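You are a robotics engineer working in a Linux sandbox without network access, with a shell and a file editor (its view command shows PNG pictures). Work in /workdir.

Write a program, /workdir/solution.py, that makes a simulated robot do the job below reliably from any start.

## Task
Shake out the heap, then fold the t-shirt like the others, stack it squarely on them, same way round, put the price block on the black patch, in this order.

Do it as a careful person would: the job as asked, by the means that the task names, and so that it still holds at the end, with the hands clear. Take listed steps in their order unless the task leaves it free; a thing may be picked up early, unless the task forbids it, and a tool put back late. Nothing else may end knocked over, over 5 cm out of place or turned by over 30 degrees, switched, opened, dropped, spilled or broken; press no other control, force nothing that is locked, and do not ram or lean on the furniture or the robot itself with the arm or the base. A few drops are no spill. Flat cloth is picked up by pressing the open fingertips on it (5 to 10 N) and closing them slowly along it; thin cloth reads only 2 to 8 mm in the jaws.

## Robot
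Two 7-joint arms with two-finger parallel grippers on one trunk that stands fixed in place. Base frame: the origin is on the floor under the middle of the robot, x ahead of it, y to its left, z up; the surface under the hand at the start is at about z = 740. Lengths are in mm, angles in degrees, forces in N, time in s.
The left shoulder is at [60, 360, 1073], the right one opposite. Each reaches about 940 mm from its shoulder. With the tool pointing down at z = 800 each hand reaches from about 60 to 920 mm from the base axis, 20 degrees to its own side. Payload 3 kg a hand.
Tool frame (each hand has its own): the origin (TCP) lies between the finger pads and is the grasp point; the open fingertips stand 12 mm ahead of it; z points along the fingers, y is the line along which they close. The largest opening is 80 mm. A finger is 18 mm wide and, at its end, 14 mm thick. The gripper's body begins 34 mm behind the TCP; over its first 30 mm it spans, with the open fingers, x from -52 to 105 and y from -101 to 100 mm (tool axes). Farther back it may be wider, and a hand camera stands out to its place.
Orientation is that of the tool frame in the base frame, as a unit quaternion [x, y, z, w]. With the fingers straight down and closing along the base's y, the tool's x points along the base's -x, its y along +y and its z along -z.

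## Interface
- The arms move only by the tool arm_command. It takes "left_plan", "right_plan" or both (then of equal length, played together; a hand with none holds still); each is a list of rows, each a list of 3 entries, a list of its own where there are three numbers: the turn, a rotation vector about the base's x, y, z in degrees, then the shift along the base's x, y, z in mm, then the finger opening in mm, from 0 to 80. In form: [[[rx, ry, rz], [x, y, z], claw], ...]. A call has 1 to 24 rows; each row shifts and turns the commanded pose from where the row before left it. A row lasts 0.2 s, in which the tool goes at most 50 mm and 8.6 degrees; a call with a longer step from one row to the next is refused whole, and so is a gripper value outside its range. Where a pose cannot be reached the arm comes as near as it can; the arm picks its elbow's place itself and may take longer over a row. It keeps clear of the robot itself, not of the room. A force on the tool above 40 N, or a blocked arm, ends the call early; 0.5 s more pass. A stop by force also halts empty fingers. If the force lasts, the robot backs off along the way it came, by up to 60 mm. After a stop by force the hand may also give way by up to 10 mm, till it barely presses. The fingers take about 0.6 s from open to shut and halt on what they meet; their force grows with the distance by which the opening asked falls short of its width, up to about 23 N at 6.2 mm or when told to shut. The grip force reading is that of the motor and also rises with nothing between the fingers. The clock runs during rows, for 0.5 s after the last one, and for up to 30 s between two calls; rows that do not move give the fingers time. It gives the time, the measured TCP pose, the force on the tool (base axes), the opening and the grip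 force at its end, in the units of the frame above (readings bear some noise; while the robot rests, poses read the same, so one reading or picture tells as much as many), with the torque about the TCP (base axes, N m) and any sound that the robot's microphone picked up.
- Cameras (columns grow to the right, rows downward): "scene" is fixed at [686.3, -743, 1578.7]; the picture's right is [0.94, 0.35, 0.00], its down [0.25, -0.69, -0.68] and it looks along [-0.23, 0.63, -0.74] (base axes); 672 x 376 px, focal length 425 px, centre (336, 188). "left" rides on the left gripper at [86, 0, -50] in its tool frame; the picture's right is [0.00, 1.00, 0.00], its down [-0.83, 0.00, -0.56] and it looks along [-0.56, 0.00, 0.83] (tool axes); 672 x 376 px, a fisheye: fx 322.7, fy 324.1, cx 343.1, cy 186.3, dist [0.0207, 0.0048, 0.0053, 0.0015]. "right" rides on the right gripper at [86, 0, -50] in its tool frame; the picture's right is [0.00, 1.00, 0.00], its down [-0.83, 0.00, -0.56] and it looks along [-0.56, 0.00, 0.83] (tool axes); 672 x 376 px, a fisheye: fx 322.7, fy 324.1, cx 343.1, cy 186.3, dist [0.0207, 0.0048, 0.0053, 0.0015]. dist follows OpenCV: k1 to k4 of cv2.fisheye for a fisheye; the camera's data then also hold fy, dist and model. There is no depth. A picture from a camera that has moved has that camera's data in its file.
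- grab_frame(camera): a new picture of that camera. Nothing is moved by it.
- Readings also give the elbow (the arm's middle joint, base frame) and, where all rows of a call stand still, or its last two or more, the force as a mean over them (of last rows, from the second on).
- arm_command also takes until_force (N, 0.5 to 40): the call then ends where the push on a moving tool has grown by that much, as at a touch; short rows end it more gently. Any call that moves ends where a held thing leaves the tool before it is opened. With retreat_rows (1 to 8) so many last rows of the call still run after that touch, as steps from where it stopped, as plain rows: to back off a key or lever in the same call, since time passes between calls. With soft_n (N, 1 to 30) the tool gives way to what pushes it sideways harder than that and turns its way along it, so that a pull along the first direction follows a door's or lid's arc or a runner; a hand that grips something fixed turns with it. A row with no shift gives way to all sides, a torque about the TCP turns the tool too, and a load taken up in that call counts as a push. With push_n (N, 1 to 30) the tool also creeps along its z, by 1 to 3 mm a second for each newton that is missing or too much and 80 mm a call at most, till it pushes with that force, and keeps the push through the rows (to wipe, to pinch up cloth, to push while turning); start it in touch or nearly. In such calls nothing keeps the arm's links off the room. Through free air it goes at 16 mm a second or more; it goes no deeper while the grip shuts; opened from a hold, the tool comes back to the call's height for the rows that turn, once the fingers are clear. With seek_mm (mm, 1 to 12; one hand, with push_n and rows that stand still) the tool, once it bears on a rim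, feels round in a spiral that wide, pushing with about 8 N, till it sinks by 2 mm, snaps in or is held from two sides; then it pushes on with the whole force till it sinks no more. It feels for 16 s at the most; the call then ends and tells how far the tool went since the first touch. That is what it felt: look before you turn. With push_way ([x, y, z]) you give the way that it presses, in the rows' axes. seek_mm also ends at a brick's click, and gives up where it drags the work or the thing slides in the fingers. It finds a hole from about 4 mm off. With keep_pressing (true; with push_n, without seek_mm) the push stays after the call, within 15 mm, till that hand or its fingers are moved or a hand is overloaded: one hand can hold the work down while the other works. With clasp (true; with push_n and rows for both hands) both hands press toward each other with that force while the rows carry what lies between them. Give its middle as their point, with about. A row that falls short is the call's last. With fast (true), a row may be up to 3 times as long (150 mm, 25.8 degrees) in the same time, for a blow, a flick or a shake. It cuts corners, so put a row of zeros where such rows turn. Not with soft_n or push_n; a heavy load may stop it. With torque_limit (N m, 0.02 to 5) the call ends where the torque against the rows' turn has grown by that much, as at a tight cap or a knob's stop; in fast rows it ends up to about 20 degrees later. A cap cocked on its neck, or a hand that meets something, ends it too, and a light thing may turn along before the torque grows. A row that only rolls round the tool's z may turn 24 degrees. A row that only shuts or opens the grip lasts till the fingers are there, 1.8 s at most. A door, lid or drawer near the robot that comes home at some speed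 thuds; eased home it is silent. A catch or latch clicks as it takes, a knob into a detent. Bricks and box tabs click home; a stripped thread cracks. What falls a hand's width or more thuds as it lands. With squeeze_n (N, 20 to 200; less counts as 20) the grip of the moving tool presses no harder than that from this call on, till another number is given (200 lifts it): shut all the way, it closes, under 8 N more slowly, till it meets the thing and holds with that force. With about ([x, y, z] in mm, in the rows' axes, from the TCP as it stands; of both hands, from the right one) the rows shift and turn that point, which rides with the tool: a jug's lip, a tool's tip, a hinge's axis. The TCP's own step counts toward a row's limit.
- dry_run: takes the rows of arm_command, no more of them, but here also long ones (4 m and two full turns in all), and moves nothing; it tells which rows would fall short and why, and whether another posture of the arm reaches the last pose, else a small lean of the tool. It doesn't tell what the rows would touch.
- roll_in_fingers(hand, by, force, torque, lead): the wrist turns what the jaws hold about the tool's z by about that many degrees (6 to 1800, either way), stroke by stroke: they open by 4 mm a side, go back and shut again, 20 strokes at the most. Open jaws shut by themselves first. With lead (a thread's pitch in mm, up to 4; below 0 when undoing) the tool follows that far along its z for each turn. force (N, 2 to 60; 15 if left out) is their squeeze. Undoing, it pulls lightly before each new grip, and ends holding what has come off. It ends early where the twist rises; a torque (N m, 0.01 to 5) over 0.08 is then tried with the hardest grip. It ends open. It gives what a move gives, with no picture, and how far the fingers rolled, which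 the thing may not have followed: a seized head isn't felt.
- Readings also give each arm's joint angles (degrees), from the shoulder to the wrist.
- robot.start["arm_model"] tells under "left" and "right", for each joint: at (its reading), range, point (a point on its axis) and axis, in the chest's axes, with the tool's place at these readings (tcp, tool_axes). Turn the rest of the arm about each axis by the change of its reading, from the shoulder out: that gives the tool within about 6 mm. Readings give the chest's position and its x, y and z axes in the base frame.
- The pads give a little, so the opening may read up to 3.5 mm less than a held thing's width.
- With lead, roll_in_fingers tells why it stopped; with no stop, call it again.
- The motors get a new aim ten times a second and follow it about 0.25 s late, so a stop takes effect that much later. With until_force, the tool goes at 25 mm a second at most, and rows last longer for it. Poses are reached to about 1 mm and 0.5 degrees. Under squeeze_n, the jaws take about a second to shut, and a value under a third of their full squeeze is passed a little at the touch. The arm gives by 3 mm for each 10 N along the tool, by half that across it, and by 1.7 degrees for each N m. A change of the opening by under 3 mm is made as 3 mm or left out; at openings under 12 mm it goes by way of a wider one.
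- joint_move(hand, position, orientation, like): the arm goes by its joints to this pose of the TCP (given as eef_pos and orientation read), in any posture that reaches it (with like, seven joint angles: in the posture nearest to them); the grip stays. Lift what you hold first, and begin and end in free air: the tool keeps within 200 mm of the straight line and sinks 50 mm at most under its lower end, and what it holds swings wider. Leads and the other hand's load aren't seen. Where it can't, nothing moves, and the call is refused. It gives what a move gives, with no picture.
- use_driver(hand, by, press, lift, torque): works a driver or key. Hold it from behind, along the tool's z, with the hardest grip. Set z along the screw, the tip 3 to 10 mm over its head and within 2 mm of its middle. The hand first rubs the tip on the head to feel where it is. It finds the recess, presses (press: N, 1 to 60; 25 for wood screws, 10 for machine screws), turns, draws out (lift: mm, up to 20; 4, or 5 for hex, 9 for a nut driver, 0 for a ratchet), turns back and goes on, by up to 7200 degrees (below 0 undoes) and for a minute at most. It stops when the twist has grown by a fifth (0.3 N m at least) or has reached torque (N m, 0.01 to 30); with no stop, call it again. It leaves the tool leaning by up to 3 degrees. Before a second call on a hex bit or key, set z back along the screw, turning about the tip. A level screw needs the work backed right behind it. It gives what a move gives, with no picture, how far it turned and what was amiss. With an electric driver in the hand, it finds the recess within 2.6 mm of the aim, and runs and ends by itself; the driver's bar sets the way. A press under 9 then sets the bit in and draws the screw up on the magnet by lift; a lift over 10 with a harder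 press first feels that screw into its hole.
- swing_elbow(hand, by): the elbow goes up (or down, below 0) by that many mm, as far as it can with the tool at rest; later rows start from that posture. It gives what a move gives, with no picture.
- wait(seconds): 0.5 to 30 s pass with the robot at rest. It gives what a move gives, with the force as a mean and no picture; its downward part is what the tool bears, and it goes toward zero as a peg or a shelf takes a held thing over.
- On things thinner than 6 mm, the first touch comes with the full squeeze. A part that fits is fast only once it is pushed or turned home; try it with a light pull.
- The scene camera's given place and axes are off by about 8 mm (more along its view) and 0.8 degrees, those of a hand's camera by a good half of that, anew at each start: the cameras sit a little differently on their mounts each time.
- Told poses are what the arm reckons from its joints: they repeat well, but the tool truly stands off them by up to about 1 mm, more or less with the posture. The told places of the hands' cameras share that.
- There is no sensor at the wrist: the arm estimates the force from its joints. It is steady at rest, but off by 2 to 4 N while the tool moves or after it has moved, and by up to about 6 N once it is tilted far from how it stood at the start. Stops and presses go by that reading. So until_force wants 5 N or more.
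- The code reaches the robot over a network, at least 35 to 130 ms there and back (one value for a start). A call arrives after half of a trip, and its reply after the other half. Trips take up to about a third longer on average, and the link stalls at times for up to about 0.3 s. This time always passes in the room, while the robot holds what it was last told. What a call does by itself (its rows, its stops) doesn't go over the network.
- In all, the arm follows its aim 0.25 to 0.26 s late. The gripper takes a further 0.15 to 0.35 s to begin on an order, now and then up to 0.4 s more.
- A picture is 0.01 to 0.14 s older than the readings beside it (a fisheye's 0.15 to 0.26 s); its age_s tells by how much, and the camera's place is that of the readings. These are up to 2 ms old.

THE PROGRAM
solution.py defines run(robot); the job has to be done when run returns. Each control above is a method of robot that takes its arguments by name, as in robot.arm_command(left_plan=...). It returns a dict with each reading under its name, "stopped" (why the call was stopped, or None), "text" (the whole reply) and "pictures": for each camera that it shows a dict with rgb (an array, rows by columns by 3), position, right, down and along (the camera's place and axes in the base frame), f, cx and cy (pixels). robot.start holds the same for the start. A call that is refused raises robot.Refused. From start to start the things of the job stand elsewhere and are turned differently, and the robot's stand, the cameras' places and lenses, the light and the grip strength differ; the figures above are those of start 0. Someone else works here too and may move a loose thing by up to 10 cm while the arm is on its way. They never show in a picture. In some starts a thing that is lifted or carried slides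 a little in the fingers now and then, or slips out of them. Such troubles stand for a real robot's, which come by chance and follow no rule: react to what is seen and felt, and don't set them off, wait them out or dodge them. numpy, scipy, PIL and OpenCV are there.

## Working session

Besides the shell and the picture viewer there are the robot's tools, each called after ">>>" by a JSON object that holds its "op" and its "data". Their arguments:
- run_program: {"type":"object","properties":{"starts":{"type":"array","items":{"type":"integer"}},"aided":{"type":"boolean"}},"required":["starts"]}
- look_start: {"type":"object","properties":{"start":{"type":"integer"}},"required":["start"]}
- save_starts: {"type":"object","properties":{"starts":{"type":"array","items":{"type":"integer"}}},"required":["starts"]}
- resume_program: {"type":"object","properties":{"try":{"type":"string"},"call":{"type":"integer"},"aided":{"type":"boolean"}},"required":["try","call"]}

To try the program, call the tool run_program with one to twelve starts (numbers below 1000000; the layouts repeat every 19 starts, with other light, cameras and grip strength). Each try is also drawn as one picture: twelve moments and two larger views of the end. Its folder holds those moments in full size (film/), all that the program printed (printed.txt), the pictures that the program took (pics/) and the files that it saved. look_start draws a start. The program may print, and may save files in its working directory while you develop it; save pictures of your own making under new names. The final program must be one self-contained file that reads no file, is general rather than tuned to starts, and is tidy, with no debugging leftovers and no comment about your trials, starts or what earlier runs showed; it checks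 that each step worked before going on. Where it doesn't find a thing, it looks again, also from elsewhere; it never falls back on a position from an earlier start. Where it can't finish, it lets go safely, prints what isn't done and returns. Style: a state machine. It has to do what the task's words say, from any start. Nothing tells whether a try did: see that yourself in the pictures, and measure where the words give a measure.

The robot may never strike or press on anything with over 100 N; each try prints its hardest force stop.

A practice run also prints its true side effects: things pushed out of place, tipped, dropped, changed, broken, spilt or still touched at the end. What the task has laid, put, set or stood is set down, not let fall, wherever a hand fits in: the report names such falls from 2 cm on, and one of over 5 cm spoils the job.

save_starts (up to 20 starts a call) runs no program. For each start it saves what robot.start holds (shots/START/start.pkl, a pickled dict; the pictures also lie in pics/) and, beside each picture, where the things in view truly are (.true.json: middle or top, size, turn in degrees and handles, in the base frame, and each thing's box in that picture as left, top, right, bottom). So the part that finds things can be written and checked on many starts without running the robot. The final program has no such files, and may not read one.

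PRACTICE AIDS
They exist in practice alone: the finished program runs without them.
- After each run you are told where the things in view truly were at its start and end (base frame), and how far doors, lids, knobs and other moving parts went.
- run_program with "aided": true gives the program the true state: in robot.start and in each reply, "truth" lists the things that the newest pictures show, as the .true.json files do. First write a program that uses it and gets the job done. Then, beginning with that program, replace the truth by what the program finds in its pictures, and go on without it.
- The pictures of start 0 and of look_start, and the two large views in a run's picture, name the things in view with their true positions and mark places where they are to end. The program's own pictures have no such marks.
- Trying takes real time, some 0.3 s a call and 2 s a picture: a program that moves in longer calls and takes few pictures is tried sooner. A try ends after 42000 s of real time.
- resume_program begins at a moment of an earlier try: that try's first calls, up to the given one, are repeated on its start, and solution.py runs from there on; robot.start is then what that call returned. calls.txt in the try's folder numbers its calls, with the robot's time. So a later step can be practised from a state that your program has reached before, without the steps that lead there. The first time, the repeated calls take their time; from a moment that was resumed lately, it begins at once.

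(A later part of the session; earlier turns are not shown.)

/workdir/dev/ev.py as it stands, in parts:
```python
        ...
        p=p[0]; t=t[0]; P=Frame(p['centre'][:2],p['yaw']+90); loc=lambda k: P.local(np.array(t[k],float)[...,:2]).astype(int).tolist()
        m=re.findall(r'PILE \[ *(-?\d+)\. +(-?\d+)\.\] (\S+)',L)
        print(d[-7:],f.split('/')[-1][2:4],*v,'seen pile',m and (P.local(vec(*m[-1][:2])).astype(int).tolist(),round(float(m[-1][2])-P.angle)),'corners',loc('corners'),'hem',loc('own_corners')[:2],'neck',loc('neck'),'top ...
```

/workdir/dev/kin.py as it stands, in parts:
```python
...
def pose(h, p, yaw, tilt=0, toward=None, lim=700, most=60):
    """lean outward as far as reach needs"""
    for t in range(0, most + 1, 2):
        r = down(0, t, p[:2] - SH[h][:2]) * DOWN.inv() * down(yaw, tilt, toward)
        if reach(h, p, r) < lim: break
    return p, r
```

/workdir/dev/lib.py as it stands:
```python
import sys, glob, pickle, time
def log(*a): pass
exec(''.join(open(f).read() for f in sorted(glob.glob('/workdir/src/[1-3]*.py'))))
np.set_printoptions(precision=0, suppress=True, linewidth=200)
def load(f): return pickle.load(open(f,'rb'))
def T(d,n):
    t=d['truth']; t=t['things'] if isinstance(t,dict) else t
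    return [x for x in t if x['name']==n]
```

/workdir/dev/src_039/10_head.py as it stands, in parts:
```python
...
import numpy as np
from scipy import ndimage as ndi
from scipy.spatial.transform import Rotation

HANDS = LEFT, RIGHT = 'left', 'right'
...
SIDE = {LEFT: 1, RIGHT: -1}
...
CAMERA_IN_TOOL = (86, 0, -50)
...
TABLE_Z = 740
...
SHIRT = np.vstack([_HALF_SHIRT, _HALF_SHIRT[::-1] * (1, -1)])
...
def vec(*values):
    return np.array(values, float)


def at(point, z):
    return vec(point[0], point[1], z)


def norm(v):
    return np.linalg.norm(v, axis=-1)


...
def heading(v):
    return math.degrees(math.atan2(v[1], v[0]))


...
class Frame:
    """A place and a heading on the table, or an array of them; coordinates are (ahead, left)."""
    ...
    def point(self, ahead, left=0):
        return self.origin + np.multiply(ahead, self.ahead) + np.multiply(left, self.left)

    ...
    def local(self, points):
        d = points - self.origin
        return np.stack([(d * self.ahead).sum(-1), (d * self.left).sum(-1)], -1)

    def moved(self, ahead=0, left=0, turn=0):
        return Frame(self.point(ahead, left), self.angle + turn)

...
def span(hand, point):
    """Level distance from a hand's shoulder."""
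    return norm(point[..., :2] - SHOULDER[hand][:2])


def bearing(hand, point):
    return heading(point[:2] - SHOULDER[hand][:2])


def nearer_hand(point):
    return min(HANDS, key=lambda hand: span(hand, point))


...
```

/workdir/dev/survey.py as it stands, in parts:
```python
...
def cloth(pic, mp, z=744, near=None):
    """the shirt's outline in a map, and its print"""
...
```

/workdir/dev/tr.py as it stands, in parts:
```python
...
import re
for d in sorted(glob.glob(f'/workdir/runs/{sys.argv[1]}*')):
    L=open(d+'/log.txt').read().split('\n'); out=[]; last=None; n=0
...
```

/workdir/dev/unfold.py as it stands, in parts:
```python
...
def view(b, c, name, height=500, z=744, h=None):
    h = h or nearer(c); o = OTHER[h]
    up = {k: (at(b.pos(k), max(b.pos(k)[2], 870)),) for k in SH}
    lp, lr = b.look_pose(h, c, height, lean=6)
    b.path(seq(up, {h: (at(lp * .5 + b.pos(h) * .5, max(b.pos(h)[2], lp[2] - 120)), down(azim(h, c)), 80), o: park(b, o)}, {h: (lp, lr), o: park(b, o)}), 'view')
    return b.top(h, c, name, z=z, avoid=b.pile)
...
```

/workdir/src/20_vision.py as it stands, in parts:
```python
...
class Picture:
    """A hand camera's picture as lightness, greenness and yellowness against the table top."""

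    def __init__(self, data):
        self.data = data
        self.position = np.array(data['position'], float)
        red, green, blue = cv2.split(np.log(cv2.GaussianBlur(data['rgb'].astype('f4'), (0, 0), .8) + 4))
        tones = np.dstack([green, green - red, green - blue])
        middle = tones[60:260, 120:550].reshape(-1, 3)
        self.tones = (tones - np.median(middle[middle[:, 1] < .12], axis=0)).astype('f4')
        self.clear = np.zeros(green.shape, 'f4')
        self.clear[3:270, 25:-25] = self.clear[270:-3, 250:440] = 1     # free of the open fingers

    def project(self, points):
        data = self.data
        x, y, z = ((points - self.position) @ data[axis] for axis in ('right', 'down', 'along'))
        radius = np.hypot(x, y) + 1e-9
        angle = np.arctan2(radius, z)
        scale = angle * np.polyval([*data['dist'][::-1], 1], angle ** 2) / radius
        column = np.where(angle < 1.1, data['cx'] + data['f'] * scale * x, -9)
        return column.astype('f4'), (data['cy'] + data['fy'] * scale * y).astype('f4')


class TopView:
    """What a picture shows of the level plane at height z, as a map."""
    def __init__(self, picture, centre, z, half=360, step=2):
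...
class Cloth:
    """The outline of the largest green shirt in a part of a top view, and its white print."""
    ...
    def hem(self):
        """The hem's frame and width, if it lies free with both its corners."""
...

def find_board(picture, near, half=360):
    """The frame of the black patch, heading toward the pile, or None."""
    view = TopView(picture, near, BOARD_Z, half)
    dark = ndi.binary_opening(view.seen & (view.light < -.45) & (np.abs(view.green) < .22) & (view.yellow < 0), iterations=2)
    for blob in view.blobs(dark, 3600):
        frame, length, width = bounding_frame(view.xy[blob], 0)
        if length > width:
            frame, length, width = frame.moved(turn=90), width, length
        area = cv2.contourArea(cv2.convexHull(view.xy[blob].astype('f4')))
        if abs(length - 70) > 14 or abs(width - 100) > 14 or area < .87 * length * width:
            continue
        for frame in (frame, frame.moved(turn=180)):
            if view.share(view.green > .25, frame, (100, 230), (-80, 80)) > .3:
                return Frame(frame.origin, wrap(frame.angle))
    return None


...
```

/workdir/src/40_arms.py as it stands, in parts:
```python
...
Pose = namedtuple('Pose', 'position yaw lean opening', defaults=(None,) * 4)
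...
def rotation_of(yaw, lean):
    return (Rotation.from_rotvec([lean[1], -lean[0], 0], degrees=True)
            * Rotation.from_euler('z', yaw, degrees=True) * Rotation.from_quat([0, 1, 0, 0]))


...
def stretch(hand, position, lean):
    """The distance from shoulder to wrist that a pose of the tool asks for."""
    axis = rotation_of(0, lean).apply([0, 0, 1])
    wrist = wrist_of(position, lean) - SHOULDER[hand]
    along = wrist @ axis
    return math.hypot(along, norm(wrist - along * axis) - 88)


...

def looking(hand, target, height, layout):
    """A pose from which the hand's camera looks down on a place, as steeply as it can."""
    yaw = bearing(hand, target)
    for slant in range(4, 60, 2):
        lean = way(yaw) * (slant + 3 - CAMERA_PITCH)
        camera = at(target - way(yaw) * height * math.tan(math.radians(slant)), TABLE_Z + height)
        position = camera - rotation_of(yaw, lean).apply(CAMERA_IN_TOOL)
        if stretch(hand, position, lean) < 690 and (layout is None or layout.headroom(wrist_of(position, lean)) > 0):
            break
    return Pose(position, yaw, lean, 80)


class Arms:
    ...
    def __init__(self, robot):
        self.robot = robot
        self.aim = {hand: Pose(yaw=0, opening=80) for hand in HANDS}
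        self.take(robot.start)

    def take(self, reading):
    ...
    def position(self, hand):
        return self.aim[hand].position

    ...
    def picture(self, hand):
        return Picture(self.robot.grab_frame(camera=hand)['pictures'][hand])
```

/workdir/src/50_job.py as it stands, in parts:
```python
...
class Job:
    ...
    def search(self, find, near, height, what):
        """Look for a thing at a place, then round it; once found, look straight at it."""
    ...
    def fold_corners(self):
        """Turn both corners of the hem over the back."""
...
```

View /tmp/a.png

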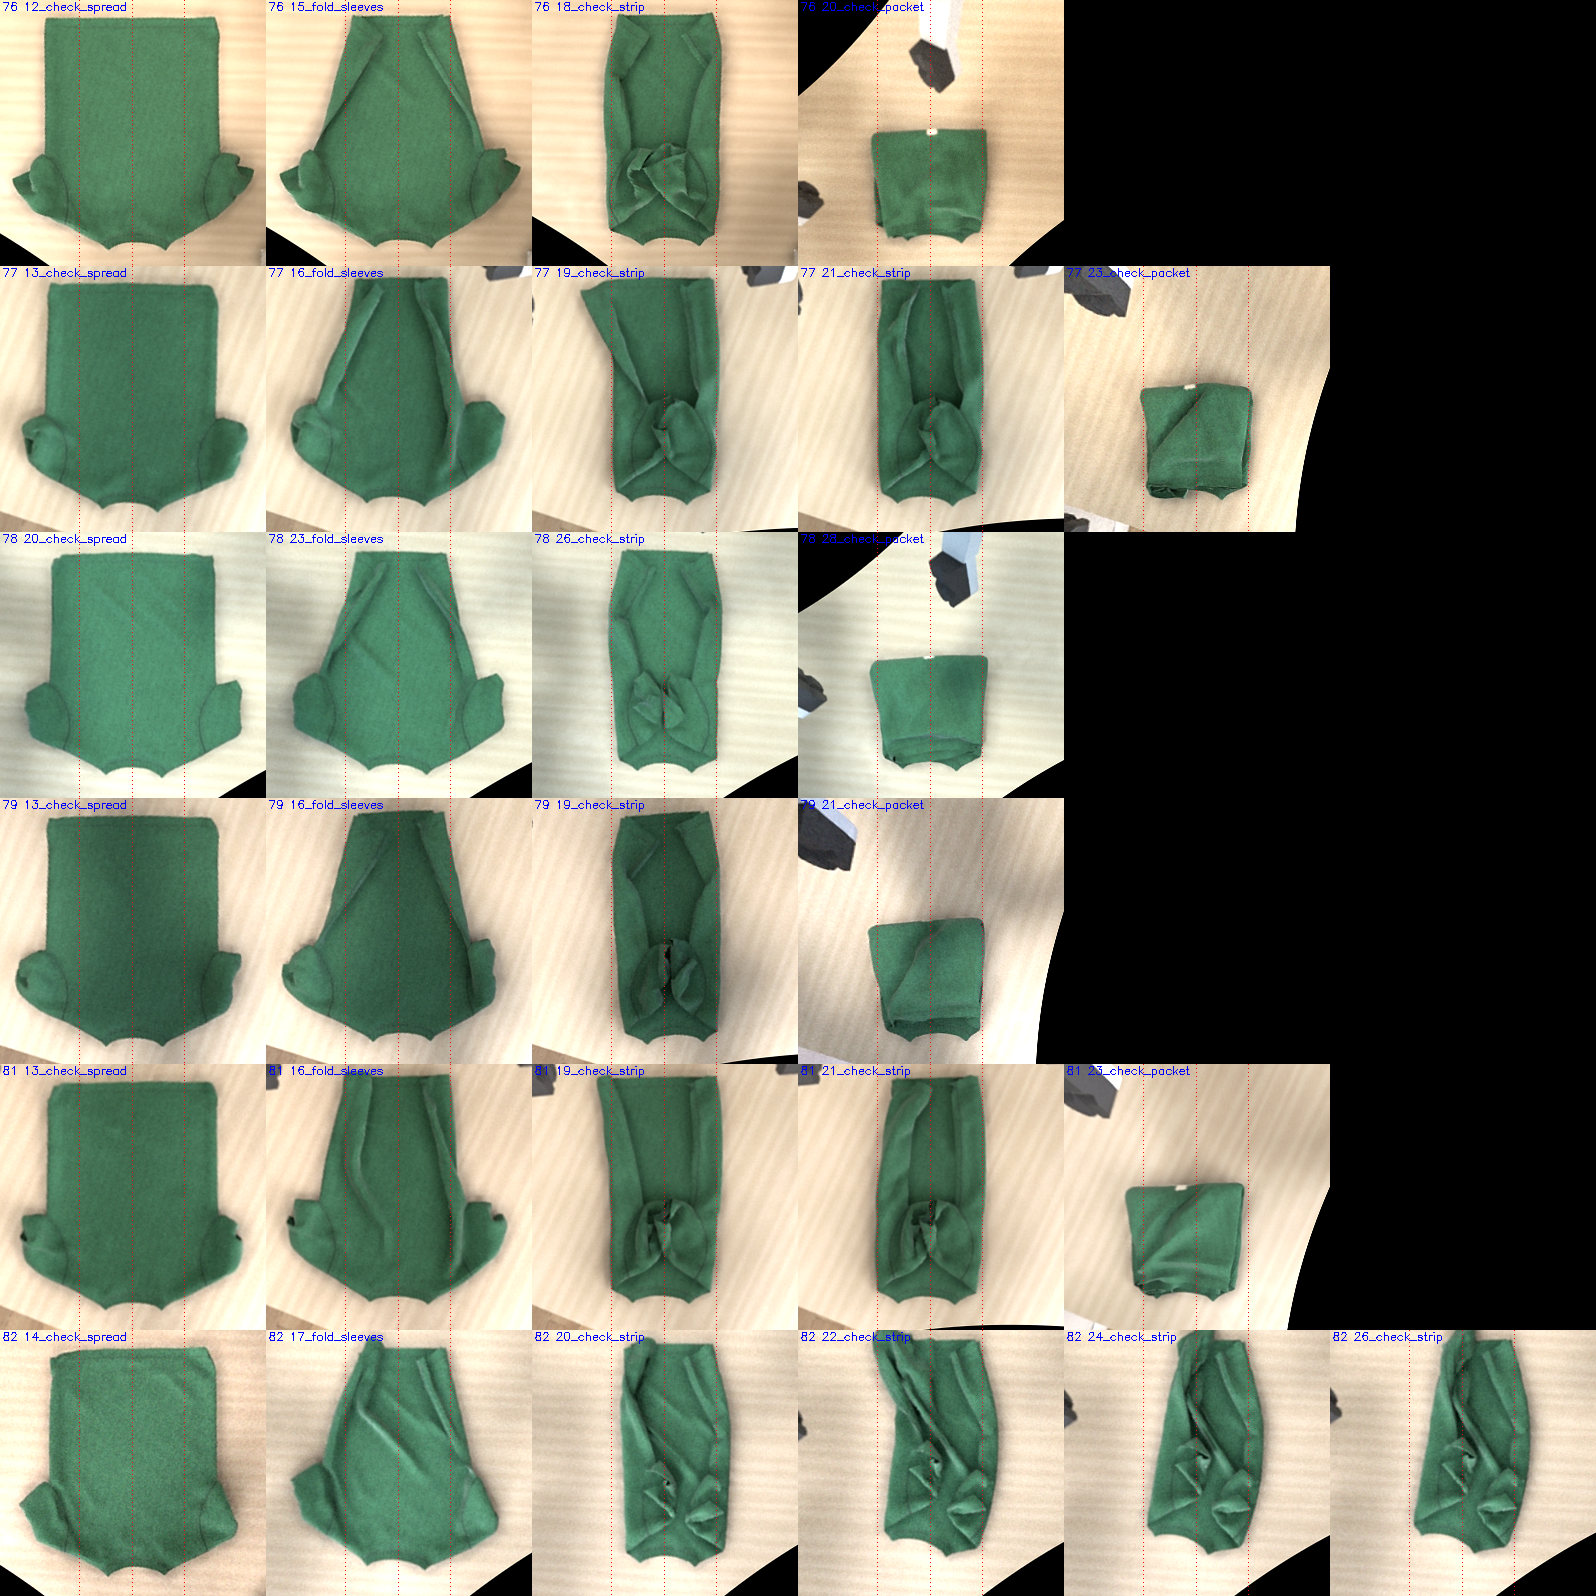

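```bash
cd /workdir && cat /tmp/t.py 2>/dev/null | head -30; grep -A14 '== fold_corners' runs/044_start81/log.txt | cut -c1-220; grep -B1 -A12 '== stack' runs/044_start81/log.txt | cut -c1-420
```

```text
exec(open('/workdir/dev/lib.py').read())
import re
for run in ('044','039'):
  for d in sorted(glob.glob(f'/workdir/runs/{run}*')):
    st=0; last=None; out=[]; necks=[]
    for l in open(d+'/log.txt'):
        m=re.match(r'#\d+ pic (\S+) (\S+) \S+ \S+ (\[\[.*\]\])',l)
        if m:
            last=(m[1],np.array(eval(m[3]),float),m[2])
            if st: necks.append(int(F.local(last[1][4,:2])[1]-n0))
            if st and 'fold_corners' in m[1] and len(necks)==2: out.append(('Lcorner',F.local(last[1][0,:2]).astype(int).tolist(),int(last[1][0,2]-740)))
        m=re.match(r'SPREAD \[ *(-?\d+)\. +(-?\d+)\.\] (\S+)',l)
        if m and not st: F=Frame((float(m[1]),float(m[2])),float(m[3])); sp=last; n0=F.local(last[1][4,:2])[1]
        if l.startswith('== fold_'): st=1
        m=re.match(r'#\d+ \[.*?\] fold_corners/pinch_corner/pinch \|(\w) (\[\d+,-?\d+,7[56]\d\]) Fz(\S+) w(\S+)',l)
        if m:
            p=F.local(np.array(eval(m[2])[:2],float)); k=0 if p[1]>0 else 1; out.append((m[1],((F.local(sp[1][k,:2])-p)*(1,1-2*k)).astype(int).tolist(),m[4]))
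        m=re.match(r'#\d+ \[.*?\] fold_sleeves/turn_over \|(\w) (\[\d+,-?\d+,\d+\]) Fz(\S+)',l)
        if m and run=='039': out.append(m[3])
        if st and l.startswith('STRIP') and 'check_strip' in last[0]:
            c=Cloth(TopView(Picture(load(f'{d}/v_{sp[0]}.pkl')['pic']),F.origin,744))
            e=np.mean([F.local(sp[1][k,:2])-F.local(c.tip(F.ahead+(1-2*k)*F.left)) for k in (0,1)],0)
            print(d[-2:],sp[2][0],'e',e,'necks',necks,*out); break
== fold_corners (after call 66)
#68 [714s 88] fold_corners/pinch_corner/pinch |l [804,234,863] Fz1.4 w36.2 q[8,52,1,70,2,59,-16] Ey315 |r [610,-360,939] Fz-0.1 w79.7 q[-1,11,1,126,0,44,0] Ey-361
#69 pic 14_fold_corners left 772.0 0.94 [[810, 243, 759], [712, -5, 749], [453, 69, 741], [590, 386, 743], [420, 262, 742]]
still 0.98 1.0
#71 [727s 92] fold_corners/pinch_corner/pinch |l [804,234,755] Fz3.7 w3.8 q[8,63,1,66,2,51,-16] Ey312
#73 [746s 94] fold_corners/turn_over |l [773,157,763] Fz1.5 w3.4 q[28,60,-13,74,-9,47,5] Ey227
#75 [793s 101] fold_corners/turn_over/release |l [766,140,833] Fz0.3 w20.3 q[18,51,-1,76,1,53,-7] Ey269
#77 [799s 105] fold_corners/pinch_corner/pinch |l [555,602,941] Fz-0.3 w79.9 q[-5,11,-21,126,6,44,-4] Ey402 |r [710,0,863] Fz0.9 w35.8 q[25,47,4,79,-2,51,53] Ey-231
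#78 pic 15_fold_corners right 773.0 0.85 [[792, 164, 770], [725, 4, 749], [459, 66, 741], [612, 378, 741], [429, 263, 742]]
still 0.63 1.0
#80 [818s 109] fold_corners/pinch_corner/pinch |r [711,0,755] Fz2.0 w2.3 q[26,59,4,75,-2,44,52] Ey-219
#82 [839s 111] fold_corners/turn_over |r [738,78,763] Fz1.5 w2.3 q[37,72,-4,50,-10,51,65] Ey-170
#84 [852s 113] fold_corners/turn_over/release |r [744,94,832] Fz0.3 w20.3 q[38,64,-4,58,-10,47,65] Ey-170
== fold_sleeves (after call 84)
#86 [856s 117] fold_sleeves/see_cloth/look |l [608,184,1136] Fz1.1 w79.9 q[18,23,0,75,0,109,0] Ey300 |r [612,-358,942] Fz-0.4 w79.7 q[2,10,-2,126,0,43,0] Ey-358
BOARD [634. -38.] 12.5 -7 48 35
== stack (after call 163)
#165 [1481s 223] stack/see_pile/look |l [553,603,940] Fz0.7 w79.9 q[-43,11,17,126,-5,44,3] Ey436 |r [703,-48,1063] Fz0.5 w79.9 q[23,36,4,67,-2,82,1] Ey-256
#166 pic 29_stack right 780.0 0.28 [[456, 286, 745], [434, 225, 747], [540, 207, 765], [551, 227, 749], [448, 267, 742]]
PILE [797.  -8.] 14.7
#168 [1483s 225] stack/see_packet/see_cloth/look |l [554,602,940] Fz1.2 w79.9 q[-43,11,17,126,-5,44,3] Ey436 |r [494,198,1021] Fz0.5 w79.9 q[44,43,14,60,-9,90,4] Ey-154
#169 pic 30_stack right 780.0 0.28 [[456, 286, 745], [434, 225, 747], [540, 207, 765], [551, 227, 749], [448, 267, 742]]
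PACKET [524. 233.] -23 193 195 fill 0.85
#171 [1487s 231] stack/pinch_far_edge/pinch |l [629,280,869] Fz0.9 w40.0 q[-34,32,42,116,-14,48,-98] Ey439 |r [570,124,868] Fz-0.4 w40.0 q[31,43,15,87,-7,53,-21] Ey-202
#172 pic 31_stack right 780.0 0.28 [[456, 286, 745], [434, 225, 747], [540, 207, 765], [551, 227, 749], [448, 267, 742]]
still 0.82 1.0
#174 [1535s 234] stack/pinch_far_edge/pinch |l [630,281,759] Fz4.2 w7.9 q[-28,45,33,113,-21,38,-96] Ey446 |r [571,124,759] Fz6.2 w7.4 q[32,54,13,84,-9,44,-20] Ey-182
#176 [1655s 240] stack |l [720,159,1022] Fz0.4 w7.6 q[-27,30,50,101,-24,48,-56] Ey397 |r [731,-5,1022] Fz0.4 w6.8 q[16,33,14,85,-6,47,-63] Ey-274
#178 [1711s 242] stack |l [891,105,1014] Fz0.2 w7.2 q[1,55,30,58,-41,43,-40] Ey314 |r [934,-61,1014] Fz0.9 w6.7 q[12,64,13,50,-10,10,-84] Ey-277
```

```bash
cd /workdir && cat > dev/pc.py <<'E'
#!/usr/bin/env python3
"""pc.py RUN : hem corner pinches against the true corners (ahead, inward), jaw width, where the corner ends"""
exec(open('/workdir/dev/lib.py').read())
import re, json
for d in sorted(glob.glob(f'/workdir/runs/{sys.argv[1]}*')):
    L=open(d+'/log.txt').read().split('\n')
    for i in [i for i,l in enumerate(L) if l.startswith('== fold_corners')][:1]:
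        j=next(k for k in range(i+1,len(L)) if L[k].startswith('=='))
        pics=[(k,l) for k,l in enumerate(L) if ' pic ' in l and '[[' in l]
        C=lambda l: np.array(json.loads(l[l.index('[['):]),float)[:,:2]
        c=C([l for k,l in pics if k<i][-1]); hem=c[:2]; F=Frame(hem.mean(0),heading(hem.mean(0)-c[-1])).moved(-195)
        out=[]
        for l in L[i:j]:
            m=re.search(r'pinch \|(\w) \[(-?\d+),(-?\d+),(7\d\d)\] Fz(\S+) w(\S+)',l)
            if m:
                p=F.local(vec(m[2],m[3])); h=F.local(hem); k=np.argmin(norm(h-p)); out.append(f'{m[1]} in {int(h[k][0]-p[0])},{int(abs(h[k][1])-abs(p[1]))} z{m[4]} F{m[5]} w{m[6]}')
        after=[l for k,l in pics if k>j]
        print(d[-7:],*out,'| ends',F.local(C(after[0])[:2]).astype(int).tolist(), sep='  ')
E
python3 dev/pc.py 044
```

```text
start76  l in 4,3 z754 F5.6 w2.4  r in 0,3 z755 F4.6 w2.2  | ends  [[169, 22], [175, -42]]
start77  l in 13,9 z754 F4.4 w4.7  r in 1,8 z755 F1.9 w2.5  | ends  [[193, 34], [198, -38]]
start78  l in 17,14 z755 F4.3 w7.6  r in 12,9 z754 F3.2 w2.4  | ends  [[186, 28], [182, -31]]
start79  l in 4,9 z754 F2.3 w3.1  r in 3,0 z754 F2.0 w2.0  | ends  [[171, 18], [186, -38]]
start81  l in 2,10 z755 F3.7 w3.8  r in 2,4 z755 F2.0 w2.3  | ends  [[215, 87], [202, -43]]
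start82  l in 15,19 z755 F3.3 w3.1  r in 8,0 z755 F4.0 w3.4  | ends  [[214, 32], [181, -39]]
start84  l in 0,8 z754 F1.1 w3.4  r in 2,3 z755 F0.9 w2.4  | ends  [[174, 19], [196, -38]]
start86  l in 4,17 z755 F2.1 w7.5  l in 0,0 z754 F3.3 w2.2  | ends  [[204, 36], [195, -51]]
start87  l in 11,4 z754 F2.6 w2.4  r in 3,6 z755 F2.0 w2.4  | ends  [[190, 29], [185, -26]]
start90  l in 2,7 z754 F2.6 w2.8  r in -3,0 z756 F3.1 w2.0  | ends  [[206, 59], [191, -43]]
start91  l in 12,25 z755 F2.9 w3.4  r in 5,-4 z755 F1.7 w2.2  | ends  [[211, 68], [189, -54]]
start92  l in 10,11 z755 F2.3 w3.0  r in 7,8 z754 F-0.8 w2.5  | ends  [[205, 44], [193, -45]]
```

```bash
cd /workdir && grep -A22 '== stack' runs/044_start81/log.txt | tail -10 | cut -c1-600; cat > /tmp/p.py <<'E'
exec(open('/workdir/dev/lib.py').read())
ims=[]
for s in (76,77,78,79,81,82,84,86,87,90,91,92):
    fs=sorted(glob.glob(f'/workdir/runs/044_start{s}/v_*fold_corners.pkl'))[:1]
    for f in fs:
        im=load(f)['pic']['rgb'][120:376,200:480,::-1]; im=np.clip(im*(200/np.percentile(im,90)),0,255).astype('u1').copy()
        cv2.putText(im,str(s),(2,12),0,.5,(255,0,0)); ims.append(im)
cv2.imwrite('/tmp/a.png',np.vstack([np.hstack(ims[i:i+4]) for i in range(0,12,4)]))
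E
python3 /tmp/p.py
```

```text
#179 pic 32_stack scene 1025.0 0.1 [[909, 69, 844], [937, -38, 848], [915, -1, 936], [924, 24, 948], [933, 30, 842]]
#180 DRY stack right hand would fall short: row 3, 4 (row 3: the arm is stretched; short by 11.0 mm and 6.0 degrees; another posture of the arm reaches the last pose)
TROUBLE a move is out of reach
#182 [1785s 247] let_go/carry_back |l [558,274,850] Fz0.5 w7.0 q[-27,19,35,136,-22,30,-50] Ey394 |r [602,107,850] Fz-1.3 w6.1 q[55,46,-18,85,17,51,-73] Ey-143
#184 [1888s 252] let_go/set_down |l [559,272,775] Fz4.3 w7.0 q[-19,30,25,133,-33,23,-42] Ey401 |r [601,108,774] Fz3.3 w6.3 q[54,54,-17,83,19,46,-74] Ey-129
      >> stopped in row 22 (left hand): the force on the tool changed by as much as was asked; the commanded pose now lies on the row's line, as far along as the tool got
#186 [1965s 258] let_go |l [560,273,775] Fz0.0 w70.6 q[-19,30,25,133,-33,23,-42] Ey401 |r [601,108,773] Fz1.2 w69.7 q[54,54,-16,83,19,45,-74] Ey-129
#188 [1978s 259] let_go |l [558,273,878] Fz0.5 w70.6 q[-29,15,38,136,-16,33,-54] Ey385 |r [601,107,880] Fz-0.6 w69.7 q[55,43,-18,86,15,54,-72] Ey-151
== find_packet (after call 188)
#190 [1985s 263] find_packet/see_pile/look |l [554,602,941] Fz0.3 w79.9 q[-41,11,14,126,-3,44,2] Ey434 |r [702,-49,1062] Fz-1.2 w79.6 q[49,41,-37,66,23,85,-10] Ey-199
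```

View /tmp/a.png

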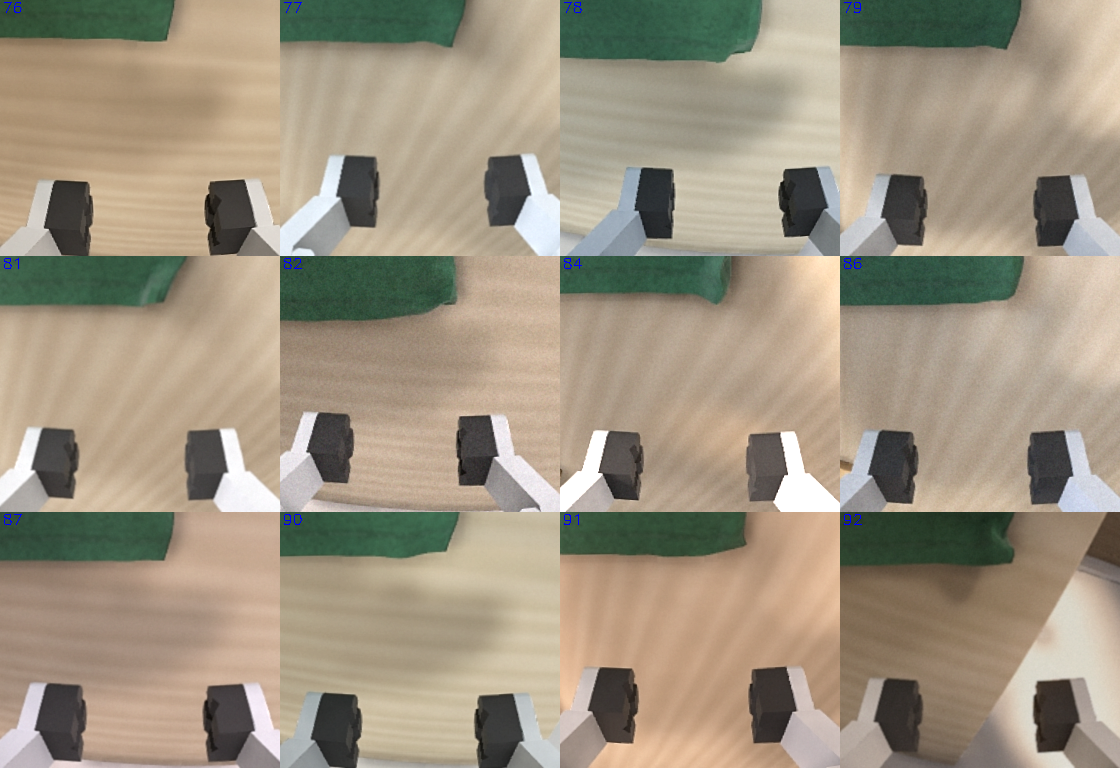

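```bash
cd /workdir && cat > /tmp/p.py <<'E'
exec(open('/workdir/dev/lib.py').read())
import re
for d in sorted(glob.glob('/workdir/runs/044*')+glob.glob('/workdir/runs/039*')):
    L=open(d+'/log.txt').read()
    m=re.findall(r'BOARD (.*)\n== stack',L); P=re.findall(r'PILE \[ *(-?\d+)\. +(-?\d+)\.\] (\S+)',L)
    if not P: continue
    p=Frame(vec(*P[0][:2]),float(P[0][2])); o=[]
    for h,s in SIDE.items():
        pos=at(p.point(120,s*80),965); lean=p.ahead*30-{LEFT:12,RIGHT:7}[h]*s*p.left
        o.append((int(span(h,pos)),int(stretch(h,pos,lean))))
    q=re.findall(r'\] stack \|l \S+ \S+ \S+ q(\S+) \S+ \|r \S+ \S+ \S+ q(\S+)',L)
    print(d[-11:],int(d[-2:])%19,m[:1],o,q[1:2])
E
python3 /tmp/p.py
```

```text
Traceback (most recent call last):
  File "/tmp/p.py", line 10, in <module>
    o.append((int(span(h,pos)),int(stretch(h,pos,lean))))
                                   ^^^^^^^
NameError: name 'stretch' is not defined
```

```bash
cd /workdir && sed -i 's/\[1-3\]\*/[1-4]*/' dev/lib.py && python3 /tmp/p.py
```

```text
039_start57 0 ['[ 453. -272.] 0.0 30 105 45'] [(875, 695), (679, 501)] [('[26,60,33,48,-53,54,-28]', '[6,16,-5,117,26,18,-112]')]
039_start58 1 ['[535. -40.] 20.6 23 43 38'] [(749, 569), (845, 666)] [('[-16,34,41,96,-57,40,-14]', '[26,45,-5,70,16,35,-98]')]
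039_start59 2 ['[ 408. -299.] 2.4 -9 53 34'] [(845, 669), (637, 460)] [('[29,50,26,63,-48,51,-20]', '[-9,10,9,125,27,17,-118]')]
039_start61 4 ['[598. -38.] 15.9 20 37 35'] [(824, 642), (895, 715)] [('[-7,48,38,74,-54,46,-26]', '[27,59,-12,50,23,37,-98]')]
039_start63 6 ['[ 431. -285.] 4.2 17 98 67'] [(848, 671), (665, 488)] [('[25,51,29,62,-50,52,-20]', '[5,14,-3,120,28,19,-117]')]
039_start64 7 ['[ 455. -208.] -5.5 10 71 25'] [(857, 674), (674, 493)] [('[26,51,20,62,-37,44,-38]', '[25,16,-21,118,25,17,-102]')]
039_start66 9 ['[613. -12.] 11.3 6 26 37'] [(845, 661), (909, 728)] [('[-9,54,43,66,-57,48,-33]', '[25,60,-8,50,16,28,-91]')]
039_start68 11 ['[ 433. -385.] 11.7 29 115 52'] [(880, 712), (673, 505)] [('[41,58,11,48,-42,49,-11]', '[-16,16,12,116,29,25,-132]')]
039_start69 12 ['[ 457. -272.] 2.9 13 73 28'] [(865, 687), (690, 513)] [('[28,57,26,51,-46,54,-27]', '[-14,18,16,115,11,19,-103]')]
039_start73 16 ['[ 385. -465.] 17.1 8 44 23'] [(876, 721), (628, 471)] [('[60,57,-14,51,-22,46,-4]', '[-59,15,50,123,23,26,-140]')]
039_start75 18 ['[582.  96.] 9.5 -5 15 21'] [(798, 613), (917, 736)] [('[-26,47,49,84,-58,41,-37]', '[27,61,0,51,-4,20,-71]')]
044_start76 0 ['[ 427. -262.] 0.0 7 71 34'] [(845, 666), (656, 478)] [('[33,47,13,68,-30,40,-30]', '[-11,13,13,122,14,18,-104]')]
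044_start77 1 ['[586. -36.] 19.3 12 27 30'] [(799, 618), (888, 709)] [('[17,35,0,87,-18,28,-39]', '[14,58,14,52,-7,38,-88]')]
044_start78 2 ['[ 407. -313.] 5.2 -5 68 30'] [(845, 671), (640, 465)] [('[36,47,12,65,-31,44,-23]', '[8,11,-9,122,30,24,-122]')]
044_start79 3 ['[593. -20.] 21.8 8 28 31'] [(793, 612), (906, 727)] [('[16,34,-1,89,-18,27,-38]', '[20,60,6,51,4,28,-94]')]
044_start81 5 ['[634. -38.] 12.5 -7 48 35'] [(872, 689), (925, 744)] [('[1,55,30,58,-41,43,-40]', '[12,64,13,50,-10,10,-84]')]
044_start84 8 ['[614. -47.] 5.7 18 33 36'] [(879, 695), (884, 703)] [('[19,54,3,56,-8,39,-58]', '[13,57,6,50,-4,41,-79]')]
044_start86 10 ['[536.   4.] 23.2 20 35 39'] [(724, 543), (868, 689)] [('[13,22,0,108,-27,21,-29]', '[17,53,16,59,-9,40,-86]')]
044_start87 11 ['[ 429. -380.] 10.9 30 179 53'] [(879, 710), (668, 499)] [('[42,56,9,50,-34,49,-16]', '[0,16,-5,115,37,27,-136]')]
044_start90 14 ['[ 418. -339.] 8.1 10 153 39'] [(855, 684), (654, 482)] [('[39,49,10,62,-32,46,-19]', '[-18,13,15,120,25,23,-124]')]
044_start91 15 ['[593. -38.] 24.7 12 29 29'] [(786, 607), (906, 728)] [('[9,33,8,90,-30,30,-27]', '[20,60,6,50,8,28,-101]')]
044_start92 16 ['[ 378. -488.] 18.4 -2 34 13'] [(888, 736), (628, 474)] [('[53,59,0,48,-30,40,0]', '[-27,11,14,120,30,36,-145]')]
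```

```bash
cd /workdir && cp -r src dev/src_044 && grep -E 'SLIDE|BOARD|PACKET' runs/044_start81/log.txt | head -12 && python3 - <<'E'
import re
p='src/10_head.py'; s=open(p).read()
s=s.replace("from scipy import ndimage as ndi\n","from scipy import ndimage as ndi\nfrom scipy.optimize import least_squares\n")
open(p,'w').write(s)
p='src/20_vision.py'; s=open(p).read()
s=s.replace("""    def __init__(self, data):
        self.data = data
        self.position = np.array(data['position'], float)
""","""    def __init__(self, data, mount_error=np.zeros(6)):
        self.data = data
        self.remount(mount_error)
""")
s=s.replace("""    def project(self, points):
        data = self.data
        x, y, z = ((points - self.position) @ data[axis] for axis in ('right', 'down', 'along'))
""","""    def remount(self, error):
        \"\"\"Allow for a camera that sits off its told place by a shift and a turn, in its own axes.\"\"\"
        axes = np.array([self.data[axis] for axis in ('right', 'down', 'along')], float)
        self.position = self.data['position'] + error[:3] @ axes
        self.axes = Rotation.from_rotvec(error[3:], degrees=True).as_matrix().T @ axes
        return self

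    def project(self, points):
        data = self.data
        x, y, z = ((points - self.position) @ axis for axis in self.axes)
""")
s=s.replace("""def find_board(picture""","""def mount_errors(cloth, pictures):
    \"\"\"The errors of the hand cameras' mounts with which all pictures of flat cloth agree on its outline, or None.\"\"\"
    contour = max(cv2.findContours(cloth.mask.astype('u1'), cv2.RETR_EXTERNAL, cv2.CHAIN_APPROX_NONE)[0], key=len)[::4, 0]
    outline = cloth.view.xy[contour[:, 1], contour[:, 0]]
    along = np.roll(outline, 2, 0) - np.roll(outline, -2, 0)
    probes = outline[:, None] + (along[:, ::-1] * (1, -1) / (norm(along)[:, None] + 1e-9))[:, None] * np.arange(-28, 29)[:, None]
    probes = np.dstack([probes, np.full(probes.shape[:2], TABLE_Z + 4)])

    def depths(errors):
        \"\"\"For each picture and each probe across the outline, how much of the probe lies on cloth.\"\"\"
        found = []
        for hand, error in zip(HANDS, errors.reshape(2, 6)):
            for picture in pictures[hand]:
                where = picture.remount(error).project(probes)[::-1]
                green, clear = (ndi.map_coordinates(image, where, order=1) for image in (picture.tones[..., 1], picture.clear))
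                green = (5 * green - .75).clip(0, 1)
                crosses = (np.abs(green[:, 2] - green[:, -3]) > .9) & (clear.min(1) > .99)
                found.append(np.ma.array(green.sum(1), mask=~crosses))
        return np.ma.array(found)
    unusable = depths(np.zeros(12)).mask

    def misfit(errors):
        depth = np.ma.array(depths(errors).data, mask=unusable)
        depth -= depth.mean(0)
        return np.r_[(depth - depth.mean(1, keepdims=True)).compressed(), errors * np.tile([.4, .4, .4, 3, 3, 3], 2)]
    fit = least_squares(lambda errors: misfit(errors - 10), np.full(12, 10.), loss='soft_l1', diff_step=.01, ftol=1e-4)
    log('MOUNT', (fit.x - 10).round(2).tolist(), (~unusable).sum(1), np.percentile(np.abs(fit.fun), [50, 80]).round(2).tolist(), fit.nfev)
    agreed = np.percentile(np.abs(fit.fun), 80) < 2.5 and (~unusable).sum(1).min() > 20
    return dict(zip(HANDS, fit.x.reshape(2, 6) - 10)) if agreed else None


def find_board(picture""")
open(p,'w').write(s)
p='src/40_arms.py'; s=open(p).read()
s=s.replace('''def looking(hand, target, height, layout):
    """A pose from which the hand's camera looks down on a place, as steeply as it can."""
    yaw = bearing(hand, target)
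''','''def looking(hand, target, height, layout, turn=0):
    """A pose from which the hand's camera looks down on a place, as steeply as it can."""
    yaw = bearing(hand, target) + turn
''')
s=s.replace("""        self.aim = {hand: Pose(yaw=0, opening=80) for hand in HANDS}
""","""        self.aim = {hand: Pose(yaw=0, opening=80) for hand in HANDS}
        self.mount_errors = {hand: np.zeros(6) for hand in HANDS}
""")
s=s.replace("['pictures'][hand])","['pictures'][hand], self.mount_errors[hand])")
open(p,'w').write(s)
E
grep -n "wrist_of\|class Arm\|def " dev/kin.py | head -30; grep -E "^SPREAD" runs/044_*/log.txt | awk -F: '{print $1,$2}' | awk '$NF>-25 && $0 ~ / 0\.9/' | cut -c1-90 | head -30
```

```text
PACKET [520. 231.] -20 191 195 fill 0.86
BOARD [ 833. -312.] 49.4 -127 356 66
SLIDE [ 833. -312.] 49 -> [ 759. -130.] 34 drag
BOARD [ 768. -159.] 33.7 -116 218 57
SLIDE [ 768. -159.] 34 -> [616. -10.] 16 drag
BOARD [634. -38.] 12.5 -7 48 35
PACKET [524. 233.] -23 193 195 fill 0.85
PACKET [579. 187.] -66 213 127 fill 0.78
2:def rodrigues(a, t):
5:class Arm:
7:    def __init__(s, m, chest):
11:    def fk(s, q):
17:    def follow(s, q, pos, rot, n=4):
30:def gap(a, b): return (np.linalg.norm(a[:, None, :3] - b[None, :, :3], axis=2) - a[:, None, 3] - b[None, :, 3]).min()
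31:def reach(h, p, r):
35:def pose(h, p, yaw, tilt=0, toward=None, lim=700, most=60):
runs/044_start76/log.txt SPREAD [557.   6.] -1 0.954 (array([752.,   5.]), -1, 286) cuffs 
runs/044_start77/log.txt SPREAD [587. 198.] -27 0.95 (array([761., 114.]), -28, 268) cuffs
runs/044_start78/log.txt SPREAD [553. -38.] -1 0.91 None cuffs None print 0 margin 39
runs/044_start78/log.txt SPREAD [554. -31.] 2 0.925 (array([734., -26.]), 3, 268) cuffs (a
runs/044_start79/log.txt SPREAD [599. 204.] -28 0.96 (array([768., 119.]), -28, 273) cuffs
runs/044_start81/log.txt SPREAD [589. 189.] -23 0.959 (array([764., 114.]), -22, 265) cuff
runs/044_start82/log.txt SPREAD [548.  -3.] 0 0.938 (array([734.,   4.]), 4, 265) cuffs No
runs/044_start82/log.txt SPREAD [545.   9.] 0 0.941 (array([731.,   8.]), 3, 276) cuffs No
runs/044_start84/log.txt SPREAD [581. 191.] -23 0.95 (array([761., 117.]), -23, 263) cuffs
runs/044_start86/log.txt SPREAD [564. 240.] -29 0.964 (array([732., 151.]), -27, 275) cuff
runs/044_start87/log.txt SPREAD [571.  38.] 1 0.956 (array([766.,  41.]), 2, 278) cuffs (a
runs/044_start90/log.txt SPREAD [569.  48.] 2 0.949 (array([761.,  58.]), 3, 280) cuffs No
runs/044_start91/log.txt SPREAD [583. 188.] -28 0.954 (array([752.,  98.]), -27, 275) cuff
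runs/044_start92/log.txt SPREAD [ 592. -161.] 18 0.943 (array([771., -97.]), 21, 272) cuff
runs/044_start92/log.txt SPREAD [ 590. -159.] 20 0.935 (array([768., -92.]), 22, 258) cuff
```

```bash
cd /workdir && cat > /tmp/syn.py <<'E'
exec(open('/workdir/dev/lib.py').read())
base=load('/workdir/runs/044_start86/v_13_check_spread.pkl')['pic']
u,v=np.meshgrid(np.arange(672.),np.arange(376.)); x=(u-base['cx'])/base['f']; y=(v-base['cy'])/base['fy']; r=np.hypot(x,y)+1e-9; th=r.copy()
for _ in range(8): th=r/np.polyval([*base['dist'][::-1],1],th**2)
RAY=np.dstack([np.sin(th)*x/r,np.sin(th)*y/r,np.cos(th)])
AX=np.array([[0,1,0],[-.83,0,-.56],[-.56,0,.83]]); AX=AX/norm(AX)[:,None]
def shot(pose,err,F,rng):
    R=rotation_of(pose.yaw,pose.lean); ax=R.apply(AX); pos=pose.position+R.apply(CAMERA_IN_TOOL)
    d=dict(base,position=pos,right=ax[0],down=ax[1],along=ax[2]); P=Picture(d,err); w=RAY@P.axes; p0=P.position+rng.normal(0,.6,3)
    g=p0[:2]+w[...,:2]*((745-p0[2])/np.minimum(w[...,2],-.01))[...,None]; l=F.local(g)
    m=np.zeros((1200,1200),'u1'); cv2.fillPoly(m,[(SHIRT*2+600).astype('i4')],255)
    m=cv2.remap(m,(l[...,0]*2+600).astype('f4'),(l[...,1]*2+600).astype('f4'),cv2.INTER_LINEAR)/255.
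    m=cv2.GaussianBlur(m,(0,0),1.)[...,None]
    d['rgb']=np.clip(m*(35,80,55)+(1-m)*(170,155,135)+rng.normal(0,3,(376,672,3)),0,255).astype('u1'); return d
def ground(pose,e1,e2,F):
    d=dict(base); R=rotation_of(pose.yaw,pose.lean); ax=R.apply(AX); d.update(position=pose.position+R.apply(CAMERA_IN_TOOL),right=ax[0],down=ax[1],along=ax[2])
    A,B=Picture(d,e1),Picture(d,e2); pts=np.array([at(F.point(a,b),744) for a,b in ((195,142),(195,-142),(-95,210),(-95,-210),(-190,0))])
    w=((pts-A.position)@A.axes.T)@B.axes; g=B.position[:2]+w[:,:2]*((744-B.position[2])/w[:,2])[:,None]
    return norm(g-pts[:,:2])
def log(*a): pass
for views in ([(480,0),(380,65),(380,-65)],[(480,0),(400,65),(280,-65)],[(400,-60),(400,60)],[(480,0),(300,70),(300,-70)]):
    rng=np.random.default_rng(1); E=[];E2=[];E0=[]; t=time.time()
    for k in range(8):
        F=[Frame((560,0),0),Frame((590,195),-27),Frame((590,-160),20)][k%3]
        err={h:np.r_[rng.normal(0,3.5,3),rng.normal(0,.5,3)] for h in HANDS}
        pics={h:[Picture(shot(looking(h,F.origin,H,None,T),err[h],F,rng)) for H,T in views] for h in HANDS}
        h0=nearer_hand(F.origin); cloth=Cloth(TopView(Picture(shot(looking(h0,F.origin,480,None),err[h0],F,rng)),F.origin,744))
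        fit=mount_errors(cloth,pics)
        if not fit: print('none'); continue
        for h in HANDS:
            E0+=list(ground(looking(h,F.origin,480,None),err[h],np.zeros(6),F)); E+=list(ground(looking(h,F.origin,480,None),err[h],fit[h],F)); E2+=list(ground(looking(h,F.origin,350,None),err[h],fit[h],F))
    print(views,'before',np.sqrt(np.mean(np.square(E0))).round(1),'after',np.sqrt(np.mean(np.square(E))).round(1),np.max(E).round(1),np.sqrt(np.mean(np.square(E2))).round(1),round((time.time()-t)/8,1),'s')
E
python3 /tmp/syn.py
```

```text
[(480, 0), (380, 65), (380, -65)] before 9.8 after 2.4 5.3 2.7 3.7 s
[(480, 0), (400, 65), (280, -65)] before 9.8 after 2.0 3.6 2.3 3.1 s
[(400, -60), (400, 60)] before 8.6 after 1.7 3.9 1.9 2.7 s
[(480, 0), (300, 70), (300, -70)] before 9.8 after 2.0 4.2 2.2 2.9 s
```

```bash
cd /workdir && python3 dev/steps.py /tmp/a.png 6 044 84 86 87 90 91 92 2>&1 | tail -3; for s in 76 77 78 79 81 84; do grep -A9 '== fold_half' runs/044_start$s/log.txt | grep -E 'pinch \||turn_over \|' | tail -2 | sed 's/Ey-*[0-9]*//g' | cut -c14-220; done
```

```text
50] fold_half/pinch_far_edge/pinch |l [745,77,757] Fz3.8 w3.6 q[8,61,16,73,-2,47,-72]  |r [745,-77,757] Fz1.1 w2.8 q[16,60,7,72,3,49,-72] 
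55] fold_half/turn_over |l [414,86,771] Fz2.8 w3.6 q[43,27,-4,154,0,-23,-51]  |r [413,-64,771] Fz1.6 w2.7 q[69,29,-30,150,-24,-15,-21] 
89] fold_half/pinch_far_edge/pinch |l [790,179,756] Fz2.3 w8.1 q[8,69,6,55,5,64,-110]  |r [724,47,757] Fz2.0 w6.8 q[23,67,12,61,-4,49,-32] 
94] fold_half/turn_over |l [501,323,773] Fz-1.4 w5.0 q[-46,32,41,151,-3,-3,-126]  |r [435,198,772] Fz0.7 w6.5 q[61,45,-4,102,-32,29,24] 
70] fold_half/pinch_far_edge/pinch |l [734,47,757] Fz4.2 w4.6 q[11,61,16,74,-2,45,-67]  |r [735,-102,756] Fz3.7 w2.4 q[20,57,-1,78,12,48,-81] 
75] fold_half/turn_over |l [416,32,771] Fz1.3 w4.3 q[62,30,-20,148,-13,-18,-27]  |r [423,-111,772] Fz0.3 w2.4 q[47,26,-10,155,3,-19,-57] 
56] fold_half/pinch_far_edge/pinch |l [793,185,756] Fz0.0 w3.4 q[6,69,10,54,1,64,-107]  |r [731,50,756] Fz1.2 w2.0 q[28,69,3,56,5,51,-38] 
62] fold_half/turn_over |l [499,326,772] Fz0.7 w3.4 q[-47,32,41,152,-3,-4,-126]  |r [436,199,771] Fz-1.0 w2.0 q[72,46,-15,102,-16,26,12] 
71] fold_half/pinch_far_edge/pinch |l [787,171,757] Fz3.9 w4.3 q[5,68,12,57,0,62,-105]  |r [731,36,756] Fz1.0 w2.2 q[20,68,15,60,-9,50,-34] 
76] fold_half/turn_over |l [497,312,771] Fz0.8 w4.1 q[-45,32,42,152,7,-5,-131]  |r [436,183,771] Fz-0.4 w2.2 q[56,43,0,104,-37,29,24] 
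60] fold_half/pinch_far_edge/pinch |l [780,179,757] Fz3.1 w3.9 q[4,65,13,63,-1,59,-103]  |r [729,41,755] Fz1.8 w2.8 q[23,68,10,59,-2,50,-38] 
65] fold_half/turn_over |l [480,300,771] Fz1.6 w3.9 q[-42,31,41,155,5,-10,-126]  |r [424,170,771] Fz0.2 w2.8 q[65,41,-9,110,-30,22,20] 
```

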